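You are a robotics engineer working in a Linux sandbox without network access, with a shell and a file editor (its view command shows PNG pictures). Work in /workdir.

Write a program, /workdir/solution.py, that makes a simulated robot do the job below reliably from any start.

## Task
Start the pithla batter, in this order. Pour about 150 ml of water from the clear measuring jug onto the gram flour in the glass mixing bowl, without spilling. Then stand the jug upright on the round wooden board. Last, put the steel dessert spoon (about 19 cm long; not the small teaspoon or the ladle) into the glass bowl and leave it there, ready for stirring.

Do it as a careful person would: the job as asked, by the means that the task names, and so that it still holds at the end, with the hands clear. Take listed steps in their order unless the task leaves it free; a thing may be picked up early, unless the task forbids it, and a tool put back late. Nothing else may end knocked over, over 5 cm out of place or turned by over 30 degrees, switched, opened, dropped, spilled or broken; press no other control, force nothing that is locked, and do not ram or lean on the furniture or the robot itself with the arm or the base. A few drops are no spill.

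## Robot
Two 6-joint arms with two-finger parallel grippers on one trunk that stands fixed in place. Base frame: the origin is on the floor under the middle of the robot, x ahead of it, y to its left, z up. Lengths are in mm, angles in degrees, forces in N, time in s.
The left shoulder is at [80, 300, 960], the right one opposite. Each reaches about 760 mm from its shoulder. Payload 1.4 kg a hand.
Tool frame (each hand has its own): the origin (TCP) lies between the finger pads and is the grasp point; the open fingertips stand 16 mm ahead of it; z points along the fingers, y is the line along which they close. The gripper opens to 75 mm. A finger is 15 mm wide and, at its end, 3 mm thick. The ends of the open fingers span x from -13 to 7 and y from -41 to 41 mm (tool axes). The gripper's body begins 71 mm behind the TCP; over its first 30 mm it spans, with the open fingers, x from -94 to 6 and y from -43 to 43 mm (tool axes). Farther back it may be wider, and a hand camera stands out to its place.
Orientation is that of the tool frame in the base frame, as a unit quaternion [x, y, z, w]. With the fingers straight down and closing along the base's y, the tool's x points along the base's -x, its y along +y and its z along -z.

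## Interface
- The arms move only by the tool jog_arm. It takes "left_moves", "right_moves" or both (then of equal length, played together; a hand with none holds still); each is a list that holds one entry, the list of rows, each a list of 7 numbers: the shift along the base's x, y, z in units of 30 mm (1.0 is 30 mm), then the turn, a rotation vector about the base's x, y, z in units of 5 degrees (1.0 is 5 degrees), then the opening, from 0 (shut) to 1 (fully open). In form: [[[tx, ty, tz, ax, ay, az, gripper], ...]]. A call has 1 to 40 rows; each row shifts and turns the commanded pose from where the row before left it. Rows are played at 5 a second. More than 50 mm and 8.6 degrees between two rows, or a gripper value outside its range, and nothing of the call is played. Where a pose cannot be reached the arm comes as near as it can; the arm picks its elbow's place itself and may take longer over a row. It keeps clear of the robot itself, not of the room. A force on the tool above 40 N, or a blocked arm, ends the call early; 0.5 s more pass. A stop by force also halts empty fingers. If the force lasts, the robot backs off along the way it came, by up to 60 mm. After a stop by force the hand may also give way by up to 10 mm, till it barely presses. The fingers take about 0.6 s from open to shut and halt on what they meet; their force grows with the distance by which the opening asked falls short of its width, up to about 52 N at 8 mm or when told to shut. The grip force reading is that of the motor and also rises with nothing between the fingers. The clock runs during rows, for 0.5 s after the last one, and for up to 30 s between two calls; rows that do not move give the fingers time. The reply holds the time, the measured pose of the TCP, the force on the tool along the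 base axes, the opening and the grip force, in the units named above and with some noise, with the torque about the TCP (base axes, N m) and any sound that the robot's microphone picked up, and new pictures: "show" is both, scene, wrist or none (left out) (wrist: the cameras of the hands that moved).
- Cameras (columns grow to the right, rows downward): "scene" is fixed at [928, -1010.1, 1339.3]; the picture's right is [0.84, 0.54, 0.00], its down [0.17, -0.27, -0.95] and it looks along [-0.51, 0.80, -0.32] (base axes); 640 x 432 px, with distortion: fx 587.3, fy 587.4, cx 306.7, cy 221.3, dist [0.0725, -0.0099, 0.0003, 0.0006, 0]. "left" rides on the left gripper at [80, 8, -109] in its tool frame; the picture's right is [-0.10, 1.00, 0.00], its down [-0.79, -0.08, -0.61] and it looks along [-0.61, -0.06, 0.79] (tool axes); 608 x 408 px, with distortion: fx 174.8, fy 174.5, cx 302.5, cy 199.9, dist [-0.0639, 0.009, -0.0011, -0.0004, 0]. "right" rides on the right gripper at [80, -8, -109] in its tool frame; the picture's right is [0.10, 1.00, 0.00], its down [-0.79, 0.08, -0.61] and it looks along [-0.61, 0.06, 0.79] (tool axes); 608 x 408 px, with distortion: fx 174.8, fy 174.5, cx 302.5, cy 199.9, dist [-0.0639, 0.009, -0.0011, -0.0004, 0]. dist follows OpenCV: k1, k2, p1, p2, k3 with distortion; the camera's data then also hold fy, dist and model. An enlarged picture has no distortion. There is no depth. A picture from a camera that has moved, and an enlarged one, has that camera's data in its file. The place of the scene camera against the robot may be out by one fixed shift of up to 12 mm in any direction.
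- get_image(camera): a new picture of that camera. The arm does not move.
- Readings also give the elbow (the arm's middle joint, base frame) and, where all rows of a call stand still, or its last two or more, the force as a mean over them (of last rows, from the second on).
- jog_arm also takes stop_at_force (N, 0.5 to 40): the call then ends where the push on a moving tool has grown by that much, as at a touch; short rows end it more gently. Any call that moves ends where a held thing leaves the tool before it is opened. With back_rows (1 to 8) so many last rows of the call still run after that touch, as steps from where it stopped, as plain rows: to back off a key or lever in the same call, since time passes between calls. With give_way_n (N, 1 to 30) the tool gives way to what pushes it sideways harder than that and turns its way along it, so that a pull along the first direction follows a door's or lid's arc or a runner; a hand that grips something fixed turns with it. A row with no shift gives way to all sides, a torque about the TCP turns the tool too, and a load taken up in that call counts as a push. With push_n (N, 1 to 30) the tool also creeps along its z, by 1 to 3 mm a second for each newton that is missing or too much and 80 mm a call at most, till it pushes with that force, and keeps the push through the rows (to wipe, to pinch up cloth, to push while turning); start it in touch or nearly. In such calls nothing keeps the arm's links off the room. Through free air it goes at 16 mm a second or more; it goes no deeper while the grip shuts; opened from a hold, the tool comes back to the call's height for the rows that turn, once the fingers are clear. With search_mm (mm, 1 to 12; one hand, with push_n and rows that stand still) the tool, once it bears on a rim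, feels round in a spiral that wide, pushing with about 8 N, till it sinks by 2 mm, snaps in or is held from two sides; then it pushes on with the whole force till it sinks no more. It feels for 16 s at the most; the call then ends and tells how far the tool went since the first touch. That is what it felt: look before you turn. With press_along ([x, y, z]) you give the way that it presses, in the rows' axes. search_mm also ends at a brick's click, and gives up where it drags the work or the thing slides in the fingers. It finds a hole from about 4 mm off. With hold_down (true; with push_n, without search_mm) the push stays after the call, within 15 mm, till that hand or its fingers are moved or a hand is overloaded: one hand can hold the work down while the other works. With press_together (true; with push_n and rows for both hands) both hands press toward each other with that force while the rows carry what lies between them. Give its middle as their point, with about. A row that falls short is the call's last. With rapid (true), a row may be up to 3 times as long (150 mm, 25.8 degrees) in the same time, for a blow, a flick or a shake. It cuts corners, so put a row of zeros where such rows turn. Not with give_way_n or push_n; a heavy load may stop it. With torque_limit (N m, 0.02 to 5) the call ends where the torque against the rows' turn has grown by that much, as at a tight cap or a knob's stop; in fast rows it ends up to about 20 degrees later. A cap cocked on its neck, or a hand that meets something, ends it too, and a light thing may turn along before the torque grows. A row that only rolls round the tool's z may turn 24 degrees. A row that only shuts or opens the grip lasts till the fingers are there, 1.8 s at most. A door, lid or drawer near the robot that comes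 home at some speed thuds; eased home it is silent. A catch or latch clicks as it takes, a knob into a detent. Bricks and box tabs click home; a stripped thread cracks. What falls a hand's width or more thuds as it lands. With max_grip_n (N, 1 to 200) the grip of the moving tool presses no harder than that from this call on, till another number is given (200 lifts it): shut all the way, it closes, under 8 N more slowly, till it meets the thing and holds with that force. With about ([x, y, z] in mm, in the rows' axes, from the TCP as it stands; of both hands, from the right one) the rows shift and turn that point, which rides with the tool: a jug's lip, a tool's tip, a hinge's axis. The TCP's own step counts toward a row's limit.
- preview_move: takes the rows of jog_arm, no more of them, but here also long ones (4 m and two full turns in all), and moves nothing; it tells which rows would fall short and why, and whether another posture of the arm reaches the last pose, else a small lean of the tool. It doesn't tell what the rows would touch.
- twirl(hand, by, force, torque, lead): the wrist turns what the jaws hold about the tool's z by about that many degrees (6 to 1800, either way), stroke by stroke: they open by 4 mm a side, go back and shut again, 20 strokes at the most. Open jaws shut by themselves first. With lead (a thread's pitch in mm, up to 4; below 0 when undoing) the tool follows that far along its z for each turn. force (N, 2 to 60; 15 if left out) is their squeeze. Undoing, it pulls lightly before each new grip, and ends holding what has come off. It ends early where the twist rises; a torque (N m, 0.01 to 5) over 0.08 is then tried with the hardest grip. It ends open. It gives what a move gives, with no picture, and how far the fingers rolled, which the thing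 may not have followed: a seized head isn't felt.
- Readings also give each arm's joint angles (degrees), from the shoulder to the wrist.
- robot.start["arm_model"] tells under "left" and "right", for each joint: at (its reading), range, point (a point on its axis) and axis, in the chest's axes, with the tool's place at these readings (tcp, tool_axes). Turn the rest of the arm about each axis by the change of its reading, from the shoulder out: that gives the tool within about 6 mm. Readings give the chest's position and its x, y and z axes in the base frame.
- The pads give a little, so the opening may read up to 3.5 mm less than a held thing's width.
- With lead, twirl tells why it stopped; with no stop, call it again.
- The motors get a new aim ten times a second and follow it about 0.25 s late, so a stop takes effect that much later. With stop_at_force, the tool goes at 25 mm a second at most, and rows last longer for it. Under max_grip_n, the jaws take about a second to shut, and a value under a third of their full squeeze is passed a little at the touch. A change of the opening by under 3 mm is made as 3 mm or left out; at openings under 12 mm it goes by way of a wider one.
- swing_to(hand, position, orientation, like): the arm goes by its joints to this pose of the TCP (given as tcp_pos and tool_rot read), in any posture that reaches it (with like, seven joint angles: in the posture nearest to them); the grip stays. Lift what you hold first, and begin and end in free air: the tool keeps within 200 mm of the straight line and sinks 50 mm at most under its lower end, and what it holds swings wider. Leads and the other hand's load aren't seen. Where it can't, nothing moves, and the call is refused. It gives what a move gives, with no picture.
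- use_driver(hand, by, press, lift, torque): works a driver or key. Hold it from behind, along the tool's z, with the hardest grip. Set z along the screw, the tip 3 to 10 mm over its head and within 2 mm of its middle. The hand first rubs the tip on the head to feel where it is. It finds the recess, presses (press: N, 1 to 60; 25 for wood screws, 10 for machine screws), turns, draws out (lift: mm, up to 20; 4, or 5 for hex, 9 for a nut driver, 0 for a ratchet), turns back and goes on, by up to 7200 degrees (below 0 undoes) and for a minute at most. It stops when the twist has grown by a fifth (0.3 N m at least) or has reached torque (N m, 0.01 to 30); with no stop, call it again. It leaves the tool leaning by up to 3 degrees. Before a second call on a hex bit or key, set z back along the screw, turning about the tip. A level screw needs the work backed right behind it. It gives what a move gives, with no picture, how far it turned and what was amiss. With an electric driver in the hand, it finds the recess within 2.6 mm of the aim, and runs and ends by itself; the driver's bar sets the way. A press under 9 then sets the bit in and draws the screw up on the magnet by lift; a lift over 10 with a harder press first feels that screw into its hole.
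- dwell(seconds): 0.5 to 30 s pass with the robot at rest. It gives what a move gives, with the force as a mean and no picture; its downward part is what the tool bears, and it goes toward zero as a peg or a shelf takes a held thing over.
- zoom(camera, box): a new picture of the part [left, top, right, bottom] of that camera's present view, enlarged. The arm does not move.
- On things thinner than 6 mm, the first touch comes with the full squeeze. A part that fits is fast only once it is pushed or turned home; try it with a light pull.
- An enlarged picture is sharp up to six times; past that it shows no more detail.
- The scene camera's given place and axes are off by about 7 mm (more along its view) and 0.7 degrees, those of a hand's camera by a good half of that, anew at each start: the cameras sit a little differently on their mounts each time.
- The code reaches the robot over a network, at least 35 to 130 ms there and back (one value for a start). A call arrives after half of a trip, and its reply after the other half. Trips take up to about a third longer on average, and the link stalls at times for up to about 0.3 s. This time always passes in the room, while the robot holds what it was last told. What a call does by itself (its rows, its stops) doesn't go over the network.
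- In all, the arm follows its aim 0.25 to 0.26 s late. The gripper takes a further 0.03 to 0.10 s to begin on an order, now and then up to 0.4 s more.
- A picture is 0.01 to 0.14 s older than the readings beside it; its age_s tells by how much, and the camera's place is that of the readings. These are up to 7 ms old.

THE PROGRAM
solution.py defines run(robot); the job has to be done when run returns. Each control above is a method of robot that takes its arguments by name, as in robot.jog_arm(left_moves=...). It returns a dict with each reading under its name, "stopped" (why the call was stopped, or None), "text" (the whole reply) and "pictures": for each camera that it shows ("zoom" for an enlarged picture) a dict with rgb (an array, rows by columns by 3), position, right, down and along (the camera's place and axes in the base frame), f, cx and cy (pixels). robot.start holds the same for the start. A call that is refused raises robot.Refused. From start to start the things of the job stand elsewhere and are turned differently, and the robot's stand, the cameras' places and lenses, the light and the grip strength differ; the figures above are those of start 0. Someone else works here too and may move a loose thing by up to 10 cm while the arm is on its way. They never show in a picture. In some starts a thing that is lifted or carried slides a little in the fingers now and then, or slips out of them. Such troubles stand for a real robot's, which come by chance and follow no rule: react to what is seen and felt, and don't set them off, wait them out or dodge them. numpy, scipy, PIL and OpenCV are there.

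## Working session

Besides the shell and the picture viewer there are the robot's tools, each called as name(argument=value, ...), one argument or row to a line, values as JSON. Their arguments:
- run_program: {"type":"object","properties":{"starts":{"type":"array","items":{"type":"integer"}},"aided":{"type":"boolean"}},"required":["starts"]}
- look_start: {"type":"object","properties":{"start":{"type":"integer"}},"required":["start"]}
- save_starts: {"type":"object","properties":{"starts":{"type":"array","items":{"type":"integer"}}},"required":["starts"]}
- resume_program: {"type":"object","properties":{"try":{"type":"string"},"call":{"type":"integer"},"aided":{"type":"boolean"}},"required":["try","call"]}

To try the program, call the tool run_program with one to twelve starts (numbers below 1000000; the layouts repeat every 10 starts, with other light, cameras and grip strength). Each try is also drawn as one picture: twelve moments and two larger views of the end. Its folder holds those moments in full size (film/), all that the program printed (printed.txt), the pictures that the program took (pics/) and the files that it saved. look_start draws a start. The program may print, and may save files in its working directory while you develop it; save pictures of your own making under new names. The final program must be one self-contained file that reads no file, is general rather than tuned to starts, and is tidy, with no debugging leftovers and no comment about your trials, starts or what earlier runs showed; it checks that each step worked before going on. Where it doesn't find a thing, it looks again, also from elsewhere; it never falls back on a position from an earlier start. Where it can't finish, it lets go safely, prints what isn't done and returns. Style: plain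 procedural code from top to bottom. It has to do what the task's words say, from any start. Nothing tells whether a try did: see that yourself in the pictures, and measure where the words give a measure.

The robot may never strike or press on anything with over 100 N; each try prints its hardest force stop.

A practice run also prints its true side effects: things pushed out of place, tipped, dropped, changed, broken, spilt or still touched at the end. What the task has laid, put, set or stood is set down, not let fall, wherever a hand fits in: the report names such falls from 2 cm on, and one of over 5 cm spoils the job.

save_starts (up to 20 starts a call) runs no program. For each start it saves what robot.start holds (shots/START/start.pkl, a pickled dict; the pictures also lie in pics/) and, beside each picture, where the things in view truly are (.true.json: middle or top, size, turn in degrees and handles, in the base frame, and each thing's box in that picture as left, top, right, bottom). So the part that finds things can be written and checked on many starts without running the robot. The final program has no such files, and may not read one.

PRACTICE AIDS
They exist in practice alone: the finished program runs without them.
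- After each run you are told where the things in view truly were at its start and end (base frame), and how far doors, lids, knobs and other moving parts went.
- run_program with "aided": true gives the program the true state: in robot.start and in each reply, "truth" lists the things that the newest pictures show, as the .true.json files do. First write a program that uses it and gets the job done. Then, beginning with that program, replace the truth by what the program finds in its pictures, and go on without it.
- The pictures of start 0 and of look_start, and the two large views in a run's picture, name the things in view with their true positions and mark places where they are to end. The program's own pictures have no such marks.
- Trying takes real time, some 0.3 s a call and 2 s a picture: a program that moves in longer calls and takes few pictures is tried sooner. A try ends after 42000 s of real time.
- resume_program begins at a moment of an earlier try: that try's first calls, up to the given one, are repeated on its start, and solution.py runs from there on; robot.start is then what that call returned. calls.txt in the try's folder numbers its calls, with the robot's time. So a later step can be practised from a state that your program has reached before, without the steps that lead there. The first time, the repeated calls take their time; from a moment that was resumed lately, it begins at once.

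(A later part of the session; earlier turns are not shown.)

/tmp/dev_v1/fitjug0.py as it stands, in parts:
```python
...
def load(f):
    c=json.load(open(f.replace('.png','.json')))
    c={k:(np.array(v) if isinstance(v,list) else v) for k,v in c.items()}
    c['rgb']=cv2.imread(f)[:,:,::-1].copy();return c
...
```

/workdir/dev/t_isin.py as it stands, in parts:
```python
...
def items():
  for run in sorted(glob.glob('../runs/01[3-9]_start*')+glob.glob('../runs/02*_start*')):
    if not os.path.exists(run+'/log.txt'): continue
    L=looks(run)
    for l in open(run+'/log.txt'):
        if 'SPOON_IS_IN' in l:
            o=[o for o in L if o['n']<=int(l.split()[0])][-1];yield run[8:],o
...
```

```bash
cd /workdir && cat dev/t_isin.py dev/t_plan.py dev/rl.py dev/spy.py dev/tab.py 2>/dev/null; ls shots runs | head -100
```

```text
from rl import *
def spoon_over_flour(view, bowl):
    seen, _ = bowl_in(view, places_in(view, bowl, 24, 24, {}))
    rim = np.concatenate([arc(radius, height, count=720)[:, 0] for radius in range(76, 95, 2) for height in (74, 78, 82)])
    hidden = np.zeros(view["rgb"].shape[:2], np.uint8)
    cv2.polylines(hidden, project(view, carry_points(seen, rim)).astype(np.int32).reshape(-1, 720, 2), True, 1, 3)
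    view = dict(view, edges=view["edges"] * (1 - hidden[..., None]))
    rests = np.array([shift([along, across, 15]) @ about("y", np.degrees(np.arctan2(66, along + np.sqrt(80 ** 2 - across ** 2))) - 2.7)
                      for along in range(-16, 41, 8) for across in range(-28, 29, 7)])
    trials = (seen @ about("z", np.arange(0, 360, 3.0))[:, None] @ rests).reshape(-1, 4, 4)
    scores = cloud_match(view, spoon_outline(None), trials, 1.0)
    return best_of(fit_spoon(view, trials[k], (4, 4, 4, 8, 2, 3), (2, 1.5, 1, 0.7)) for k in np.argsort(-scores)[:8]),seen
def items():
  for run in sorted(glob.glob('../runs/01[3-9]_start*')+glob.glob('../runs/02*_start*')):
    if not os.path.exists(run+'/log.txt'): continue
    L=looks(run)
    for l in open(run+'/log.txt'):
        if 'SPOON_IS_IN' in l:
            o=[o for o in L if o['n']<=int(l.split()[0])][-1];yield run[8:],o
if __name__=='__main__':
  ims=[]
  for run,o in items():
    w,z=V(o);b=np.array([*o['truth']['glass mixing bowl']['centre'][:2],850.]);(p,m),seen=spoon_over_flour(z[0],b);inn=o['truth']['spoon']['centre'][2]>880
    print(run,o['n'],inn,'%.2f'%m,(np.linalg.inv(seen)@p)[:3,3],'az %.0f slope %.0f'%(azimuth(p[:3,0]),-np.degrees(np.arcsin(p[2,0]))))
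    if inn or m>0.3: ims.append(draw(z[0],[(spoon_outline,p)]))
  sheet2(ims,3,sc=0.7)
from tv import *
class Rb: start={'chest position':[0,0,960.]}
arms=[new_arm(Rb,'right'),new_arm(Rb,'left')]
LAY={0:((533,-189),88,(466,46),(512,-496),(522,350),158),1:((582,-15),-76,(570,201),(602,-325),(586,401),-46),2:((488,-65),32,(494,151),(522,-372),(494,457),-129),3:((458,25),14,(481,271),(484,-246),(476,510),130),4:((436,-158),-175,(455,92),(461,-502),(407,274),-1),5:((485,5),-15,(453,234),(503,-381),(479,517),81),6:((601,-129),-158,(570,99),(599,-405),(606,358),-26),8:((524,-254),-8,(493,-66),(550,-539),(490,102),24),9:((444,-58),87,(456,169),(518,-317),(447,447),-60)}
def sim(j,yaw,b,bd,verbose=True):
    th={'jug':shift([*j,850])@about('z',yaw)@shift([-13.5,0,0]),'bowl':np.array([*b,850.]),'board':np.array([*bd,850.])};poured=False;out=[];worst=0
    for k in range(6):
        st=plan(arms,th,poured);a=arms[st['arm']];G=st['grasp'];c0=grasp_cost(a,th['jug']@G);txt='%s az%.0f c%.1f'%(a['side'][0],azimuth((th['jug']@G)[:3,2]),c0);worst=max(worst,c0)
        if st['pours']:
            f,c=pour_bearing(a,G,th['bowl']);txt+=' POUR %.0f c%.1f'%(f,c);poured=True;st=plan(arms,th,True);worst=max(worst,c)
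        gc=grasp_cost(a,st['stands']@G);i=np.argmin(gc+st['rest']);th['jug']=st['stands'][i];worst=max(worst,gc[i])
        out.append(txt+' -> (%.0f,%.0f)%.0f c%.1f'%(*th['jug'][:2,3],azimuth(th['jug'][:3,0]),gc[i]))
        if poured and st['on_board'][i]: break
    return out,worst
if __name__=='__main__':
  for k,l in LAY.items():
    t=time.time();print(k,' | '.join(sim(*l[:4])[0]),'%.0fs'%(time.time()-t))
from tv import *
import glob,json,sys
from manh import load
from pic import files
NAMES={'jug':'measuring jug','bowl':'glass mixing bowl','board':'round rolling board','spoon':'spoon'}
def looks(run,lo=0,hi=9999):
    """list of dict(n,side,wide file,zoom files,truth,reply)"""
    C=pickle.load(open(run+'/calls.pkl','rb'));F=files(run);out=[];truth={}
    for n,(name,k,r) in enumerate(C,1):
        for t in r.get('truth') or []: truth[t['name']]=t
        if n not in F: continue
        if name=='zoom': out[-1]['z'].append(F[n]);out[-1]['zn'].append(n)
        else: out.append(dict(n=n,side='left' if 'left_moves' in k else 'right',w=F[n],z=[],zn=[],truth=dict(truth),reply=r,run=run))
    return [o for o in out if lo<=o['n']<=hi]
def V(o):
    c=load(o['w']);f=o['w']+'.turn.npy'
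    if not os.path.exists(f): np.save(f,room_turn(c,np.zeros(3))[0])
    cam=shift(c['position'])@turn(np.degrees(np.load(f)));cam[:3,:3]=cam[:3,:3]@np.stack([c['right'],c['down'],c['along']],1)
    return make_view(c,cam),[make_view(load(z),cam) for z in o['z']]
def TP(o,name):
    t=o['truth'].get(NAMES[name])
    return None if t is None else shift([*t['centre'][:2],850])@about('z',t['yaw'])@shift([{'jug':-13.5,'spoon':63}.get(name,0),0,0])
def tagged(run,word):
    ns=[int(l.split()[0]) for l in open(run+'/log.txt') if word in l and l.split()[0].isdigit()]
    return [o for o in looks(run) if o['zn'] and o['zn'][-1] in ns]
def sheet2(ims,cols,name='a.png',sc=1.0):
    ims=[cv2.resize(np.ascontiguousarray(i),None,fx=sc,fy=sc,interpolation=cv2.INTER_AREA) for i in ims];ims+=[ims[0]*0]*(-len(ims)%cols)
    cv2.imwrite('/workdir/pics/'+name,np.vstack([np.hstack(ims[i:i+cols]) for i in range(0,len(ims),cols)])[:,:,::-1])
import numpy as np,pickle,os
from scipy.spatial.transform import Rotation as Rot
np.set_printoptions(precision=1,suppress=True,linewidth=200)
def log(*a):
    with open('log.txt','a') as f: print(*a,file=f)
def start_no(): return int(os.getcwd().split('start')[-1])
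class Spy:
    def __init__(s,robot):
        s.r=robot;s.start=robot.start;s.Refused=robot.Refused;s.n=0;s.calls=[];s.truth={};s.note(robot.start)
    def note(s,r):
        for t in r.get('truth') or []: s.truth[t['name']]=t
    def __getattr__(s,name):
        def call(**kw):
            r=getattr(s.r,name)(**kw);s.n+=1;s.note(r)
            s.calls.append((name,kw,{k:v for k,v in r.items() if k not in('pictures',)}))
            extra=[l for l in r['text'].split('\n') if l and not l.startswith(('time','left_','right_','chest')) and 'joints allow' not in l]
            if name=='jog_arm' and (r['stopped'] or extra): log('  call',s.n,'STOP',r['stopped'],str(extra)[:200])
            return r
        return call
    def save(s): pickle.dump(s.calls,open('calls.pkl','wb'))
runs:
002_start8
003_start8
004_start6
005_start12
005_start14
005_start16
005_start18
005_start6
005_start8
006_start1
006_start11
006_start6
007_start11
007_start21
007_start6
008_start20
008_start21
008_start22
008_start23
008_start24
008_start25
008_start26
008_start28
008_start29
009_start128
009_start21
009_start28
010_start38
010_start48
011_start0
011_start2
011_start3
012_start1
012_start4
012_start5
012_start6
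012_start8
012_start9
013_start1
013_start2
013_start4
013_start5
013_start6
014_start0
014_start1
014_start2
014_start3
014_start4
014_start5
014_start6

shots:
0
1
10
11
12
13
14
15
16
18
19
2
3
4
5
6
8
9
```

```bash
cd /workdir && ls -la --time-style=full-iso runs/014_start0 runs/014_start6 | head -40; ls -la --time-style=full-iso runs/013_start6 | head; ls -la --time-style=full-iso dev/main.py solution.py; cat solution.py; for d in runs/014_*; do echo $d $(wc -l < $d/calls.txt 2>/dev/null); done
```

```text
runs/014_start0:
total 7884
drwxr-xr-x  4 agent agent    4096 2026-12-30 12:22:22.575855862 +0000 .
drwxr-xr-x 52 agent agent    4096 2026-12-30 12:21:38.183857856 +0000 ..
-rw-r--r--  1 agent agent 6975069 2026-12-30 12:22:12.227856327 +0000 cal.pkl
-rw-r--r--  1 agent agent     195 1970-01-01 00:00:00.000000000 +0000 calls.txt
drwxr-xr-x  2 agent agent    4096 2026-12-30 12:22:22.563855863 +0000 film
-rw-r--r--  1 agent agent 1073119 1970-01-01 00:00:00.000000000 +0000 film.png
drwxr-xr-x  2 agent agent    4096 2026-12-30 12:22:08.588476632 +0000 pics
-rw-r--r--  1 agent agent       0 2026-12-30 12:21:38.059749326 +0000 printed.txt
-rw-r--r--  1 agent agent      92 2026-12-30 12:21:37.771495408 +0000 solution.py

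runs/014_start6:
total 7916
drwxr-xr-x  4 agent agent    4096 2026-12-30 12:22:19.799855987 +0000 .
drwxr-xr-x 52 agent agent    4096 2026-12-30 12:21:38.183857856 +0000 ..
-rw-r--r--  1 agent agent 6975069 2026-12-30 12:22:09.644489325 +0000 cal.pkl
-rw-r--r--  1 agent agent     195 1970-01-01 00:00:00.000000000 +0000 calls.txt
drwxr-xr-x  2 agent agent    4096 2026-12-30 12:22:19.787855988 +0000 film
-rw-r--r--  1 agent agent 1102121 1970-01-01 00:00:00.000000000 +0000 film.png
drwxr-xr-x  2 agent agent    4096 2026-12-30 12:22:06.423196793 +0000 pics
-rw-r--r--  1 agent agent       0 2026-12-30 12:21:38.479857843 +0000 printed.txt
-rw-r--r--  1 agent agent      92 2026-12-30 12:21:38.193070001 +0000 solution.py
total 2344
drwxr-xr-x  4 agent agent    4096 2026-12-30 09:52:44.912259039 +0000 .
drwxr-xr-x 52 agent agent    4096 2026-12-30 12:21:38.183857856 +0000 ..
-rw-r--r--  1 agent agent  890879 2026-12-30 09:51:12.468263191 +0000 calls.pkl
-rw-r--r--  1 agent agent    4925 1970-01-01 00:00:00.000000000 +0000 calls.txt
drwxr-xr-x  2 agent agent    4096 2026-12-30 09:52:44.876259041 +0000 film
-rw-r--r--  1 agent agent 1397580 1970-01-01 00:00:00.000000000 +0000 film.png
-rw-r--r--  1 agent agent    5870 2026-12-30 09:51:12.461057598 +0000 log.txt
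-rw-r--r--  1 agent agent   53796 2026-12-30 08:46:52.922808896 +0000 main_used.py
drwxr-xr-x  2 agent agent   12288 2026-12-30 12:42:06.771802681 +0000 pics
-rw-r--r-- 1 agent agent 56699 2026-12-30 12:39:36.411809434 +0000 dev/main.py
-rw-r--r-- 1 agent agent    89 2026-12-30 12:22:31.926562589 +0000 solution.py
import sys; sys.path.insert(0,'/workdir/dev')
import wrap
def run(robot): wrap.go(robot)
runs/014_start0 12
runs/014_start1 12
runs/014_start2 12
runs/014_start3 12
runs/014_start4 12
runs/014_start5 12
runs/014_start6 12
```

```bash
cd /workdir && for s in 2 4 5 6; do echo == $s; grep -E "spoon|SPOON|LAID|PRINT" runs/013_start$s/log.txt | cut -c1-170 | head -14; done; grep -hE "spot . bowl" runs/013_*/log.txt | awk '{print $4,$NF,$(NF-1)}' | tr '\n' ';' | cut -c1-3000
```

```text
== 2
 82  93.2 PRINT Trying again, because the jug slipped out of the fingers.
227 268.1 SPOON_IS_IN False [0.3, 0.24, 0.29, 0.25, 0.22, 0.24]
229 269.1 spot l spoon 0.91 0.93 (457,412,850)-128 d(2,4)1
229 269.1 PICK spoon left [-64.   0.  18.] [-0.42, 0.0, -0.91] room 36
232 274.4 see_spoon 0.81 (452,412,849)-130 d(-2,4)-1 slope -0 w34.1
236 278.1 see_spoon 0.87 (452,411,849)-129 d(-3,3)-0 slope 0 w34.1
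255 299.6 see_spoon 0.52 (470,156,962)178 d(14,-2)-1 slope 28 w7.2
278 325.9 LAID bearing 180 cost 1.9 {'centre': [529.0, 152.0, 907.0], 'yaw': 180.0, 'tilt': 34}
284 333.7 SPOON_IS_IN True [0.62, 0.63, 0.6, 0.61, 0.63, 0.49]
284 333.7 PRINT Done: 146 ml are poured, the jug stands on the board and the spoon is in the bowl.
== 4
235 285.7 SPOON_IS_IN False [0.23, 0.21, 0.25, 0.19, 0.16, 0.18]
237 286.7 spot l spoon 0.92 0.90 (471,262,853)-1 d(1,-11)-0
237 286.7 PICK spoon left [-82.   0.  18.] [0.57, 0.0, -0.82] room 35
240 290.5 see_spoon 0.76 (479,261,853)-1 d(9,-12)-0 slope -0 w33.4
241 290.5 MOVED spoon [407.0, 274.0, 859.0] [444.0, 204.0, 859.0]
244 294.5 see_spoon 0.11 (480,259,856)-1 d(-27,56)0 slope -0 w33.4
244 294.5 PRINT Trying again, because the spoon was not where it was expected.
253 308.2 SPOON_IS_IN False [0.2, 0.2, 0.18, 0.18, 0.18, 0.24]
255 309.2 spot l spoon 0.88 0.89 (507,191,854)-1 d(0,-12)0
255 309.2 PICK spoon left [-64.   4.  17.] [0.42, -0.19, -0.89] room 52
258 313.6 see_spoon 0.68 (509,189,855)-1 d(2,-14)-0 slope -0 w33.4
260 317.0 PRINT Trying again, because the left hand was held back.
269 330.0 SPOON_IS_IN False [0.24, 0.22, 0.18, 0.18, 0.2, 0.12]
271 331.0 spot l spoon 0.88 0.86 (507,191,853)-1 d(0,-12)0
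== 5
247 297.1 SPOON_IS_IN False [0.25, 0.32, 0.24, 0.26, 0.18, 0.16]
249 298.1 spot l spoon 0.93 0.92 (495,577,854)80 d(6,-2)-1
249 298.1 PICK spoon left [-64.   0.  18.] [0.57, 0.0, -0.82] room 33
252 303.7 see_spoon 0.72 (493,584,853)81 d(4,5)-0 slope -0 w33.9
253 303.7 MOVED spoon [479.0, 517.0, 859.0] [439.0, 560.0, 859.0]
254 306.0 MOVED spoon [439.0, 560.0, 859.0] [424.0, 572.0, 859.0]
256 307.8 see_spoon 0.09 (498,582,855)80 d(65,-52)-2 slope -0 w33.9
256 307.8 PRINT Trying again, because the spoon was not where it was expected.
265 322.0 SPOON_IS_IN False [0.26, 0.2, 0.32, 0.25, 0.29, 0.26]
267 323.0 spot l spoon 0.90 0.91 (443,632,852)82 d(10,-3)-0
267 323.0 PICK spoon left [-64.   0.  18.] [0.57, 0.0, -0.82] room 43
270 328.7 see_spoon 0.67 (438,631,850)82 d(6,-4)0 slope 0 w34.3
274 333.0 see_spoon 0.84 (440,633,847)82 d(7,-1)0 slope 0 w34.3
289 352.6 see_spoon 0.33 (483,242,977)18 d(16,-6)-1 slope 1 w5.2
== 6
197 230.1 SPOON_IS_IN True [0.46, 0.58, 0.62, 0.5, 0.54, 0.66]
199 231.1 spot l spoon 0.77 0.84 (676,337,851)-25 d(13,7)1
199 231.1 PICK spoon left [-82.   0.  18.] [0.57, 0.0, -0.82] room 26
202 236.5 see_spoon 0.84 (669,337,853)-26 d(6,7)0 slope -0 w33.7
209 243.0 see_spoon 0.83 (665,338,854)-26 d(3,8)0 slope -1 w33.7
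232 268.0 see_spoon 0.47 (573,126,979)49 d(-3,1)4 slope 10 w7.5
258 297.5 LAID bearing 45 cost 1.3 {'centre': [541.0, 78.0, 907.0], 'yaw': 48.0, 'tilt': 34}
264 305.2 SPOON_IS_IN True [0.64, 0.63, 0.62, 0.59, 0.6, 0.59]
264 305.2 PRINT Done: 155 ml are poured, the jug stands on the board and the spoon is in the bowl.
l d(-1,4)0 (569,205,858)-0;l d(0,4)0 (570,205,857)0;r d(0,10)0 (570,211,854)0;r d(0,11)0 (570,212,852)0;r d(-1,8)0 (569,209,854)0;r d(10,29)0 (580,230,843)-0;r d(-0,7)0 (570,208,855)0;l d(-0,4)0 (570,205,858)0;l d(-0,5)0 (570,206,858)0;l d(0,5)0 (570,206,858)0;l d(-1,5)0 (569,206,857)0;l d(-0,4)0 (570,205,857)0;l d(-3,5)0 (491,156,856)0;l d(-1,4)0 (493,155,854)0;l d(-3,5)0 (491,156,855)0;r d(1,-5)0 (495,146,852)0;l d(-3,4)0 (491,155,855)0;r d(1,-5)0 (495,146,851)0;l d(-3,5)0 (491,156,855)0;l d(-2,4)0 (492,155,855)0;l d(-3,5)0 (491,156,855)0;l d(-2,4)0 (492,155,855)0;l d(-3,5)0 (491,156,856)0;l d(-3,4)0 (491,155,856)0;l d(-3,4)0 (491,155,856)0;r d(2,-6)0 (496,145,850)0;l d(-2,4)0 (492,155,855)0;l d(-3,-8)0 (452,84,855)0;l d(-3,-8)0 (452,84,855)0;l d(-3,-8)0 (452,84,852)0;r d(-1,-6)0 (454,86,855)0;l d(-4,-7)0 (451,85,854)0;l d(-3,-8)0 (452,84,854)0;l d(-3,-8)0 (452,84,854)0;l d(-4,-7)0 (451,85,855)0;l d(-3,-8)0 (452,84,855)0;l d(-2,-8)0 (453,84,857)0;l d(-2,-8)0 (453,84,856)0;l d(-2,-8)0 (453,84,856)0;l d(-3,-7)0 (446,86,858)0;l d(-2,-10)0 (441,84,858)0;l d(-2,-9)0 (433,107,856)0;r None 0.30;l d(-2,-7)0 (412,30,855)0;r d(-2,-5)0 (412,32,855)0;l d(7,1)0 (460,235,851)0;l d(7,2)0 (460,236,852)0;l d(7,1)0 (460,235,852)-0;l d(7,1)0 (460,235,852)-0;r d(-1,-12)0 (452,222,854)-0;r d(3,3)0 (456,237,848)0;r d(-0,-11)0 (453,223,856)-0;r d(0,-1)0 (453,233,849)-0;r d(3,-2)0 (456,232,851)0;l d(7,2)0 (460,236,853)0;l d(7,2)0 (460,236,853)0;l d(7,1)0 (460,235,853)0;l d(7,1)0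 (460,235,853)0;l d(8,1)0 (461,235,853)0;r d(-1,-10)0 (452,224,855)-0;l d(7,2)0 (460,236,853)0;l d(-6,11)0 (564,110,858)0;l d(-4,9)0 (566,108,858)0;l d(-4,8)0 (566,107,859)0;r d(8,7)0 (578,106,855)0;l d(-4,12)0 (566,111,859)0;l d(-4,11)0 (566,110,859)0;l d(-4,9)0 (566,108,857)0;l d(-4,12)0 (566,111,858)0;l d(-2,12)0 (568,111,857)0;l d(-3,10)0 (567,109,858)0;l d(-4,9)0 (566,108,858)0;r d(7,7)0 (577,106,857)0;l d(-5,9)0 (564,108,859)0;
```

```bash
cd /workdir && python3 - <<'E'
import json
for s in (0,1,4,8):
    seen={}
    import glob
    for f in glob.glob(f'shots/{s}/**/*.true.json',recursive=True):
        d=json.load(open(f)); d=d if isinstance(d,list) else d.get('things',d)
        for t in d: seen[t['name']]=t
    print(s,'; '.join('%s %s %s'%(n,[round(v) for v in (t.get('centre') or t.get('top'))],[round(v) for v in t['size']]) for n,t in seen.items()))
E
```

```text
Traceback (most recent call last):
  File "<stdin>", line 8, in <module>
  File "<stdin>", line 8, in <genexpr>
KeyError: 'size'
```

```bash
cd /workdir && python3 - <<'E'
import json,glob
for s in (0,1,4,8):
    seen={}
    for f in glob.glob(f'shots/{s}/**/*.true.json',recursive=True):
        d=json.load(open(f)); d=d if isinstance(d,list) else d.get('things',d)
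        for t in d: seen[t['name']]=t
    if s==0: print(list(seen.values())[0])
    print(s,'; '.join('%s %s %s'%(n,[round(v) for v in (t.get('centre') or t.get('top') or [])],t.get('yaw')) for n,t in seen.items()))
E
ls runs/013_start4/film | head -20; sed -n 236,256p runs/013_start4/calls.txt
```

```text
{'name': 'measuring jug', 'centre': [533.0, -189.0, 922.0], 'size': [173.0, 120.0, 145.0], 'yaw': 88.0, 'tilt': 0, 'foot_top_z': [850.0, 995.0], 'handles': [[536.0, -109.0, 930.0]], 'box': [-18, 292, 41, 354]}
0 measuring jug [533, -189, 922] 88.0; glass mixing bowl [466, 46, 890] 10.0; round rolling board [512, -496, 861] 132.0; spoon [522, 350, 859] 158.0; teaspoon [728, 208, 857] 88.0; spice box lid [745, 403, 857] -90.0; big burner knob [656, -440, 906] None; kitchen scale tare button [682, 594, 869] None; chopped onion bowl [800, 193, 868] -90.0; pot cupboard drawer [670, -140, 726] None; top brown cabinet drawer [671, 600, 728] None; chopped green chilli bowl [795, 98, 868] -90.0
1 measuring jug [582, -15, 922] -76.0; glass mixing bowl [570, 201, 890] -8.0; round rolling board [602, -325, 861] -130.0; spoon [586, 401, 859] -46.0; teaspoon [775, 315, 857] 88.0; big burner knob [756, -440, 906] None; pot cupboard drawer [770, -140, 726] None; ladle [747, 100, 894] -86.0; spice box lid [792, 510, 857] -90.0
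4 measuring jug [436, -158, 922] -175.0; glass mixing bowl [455, 92, 890] 152.0; round rolling board [461, -502, 861] -175.0; spoon [407, 274, 859] -1.0; big burner knob [606, -440, 906] None; teaspoon [678, 185, 857] 88.0; spice box lid [695, 380, 857] -90.0; pot cupboard drawer [620, -140, 726] None; ladle [650, -30, 894] -86.0; kitchen scale tare button [632, 571, 869] None; chopped onion bowl [750, 170, 868] -90.0; top brown cabinet drawer [621, 600, 728] None; chopped green chilli bowl [745, 75, 868] -90.0; big burner pan support [795, -440, 964] -90.0; steel kadai pan [795, -440, 1036] -65.0
8 measuring jug [524, -254, 922] -8.0; glass mixing bowl [493, -66, 890] 4.0; round rolling board [550, -539, 861] -22.0; spoon [490, 102, 859] 24.0; kitchen scale tare button [682, 477, 869] None; spice box lid [745, 286, 857] -90.0; teaspoon [728, 91, 857] 88.0; big burner knob [656, -490, 906] None; top brown cabinet drawer [671, 550, 728] None; pot cupboard drawer [670, -190, 726] None; ladle [700, -124, 894] -86.0; kitchen scale [765, 536, 859] -87.0
00_0s.png
01_23s.png
02_46s.png
03_75s.png
04_98s.png
05_127s.png
06_160s.png
07_199s.png
08_249s.png
09_327s.png
10_403s.png
11_496s.png
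236 286.7 s jog_arm
237 287.4 s zoom
238 289.7 s jog_arm
239 290.5 s jog_arm
240 290.8 s zoom
241 292.7 s jog_arm
242 293.7 s jog_arm
243 294.5 s jog_arm
244 294.9 s zoom
245 296.3 s jog_arm
246 298.1 s jog_arm
247 299.7 s jog_arm
248 300.5 s jog_arm
249 302.2 s zoom
250 304.7 s jog_arm
251 305.4 s jog_arm
252 305.7 s zoom
253 308.2 s jog_arm
254 309.2 s jog_arm
255 309.9 s zoom
256 312.8 s jog_arm
```

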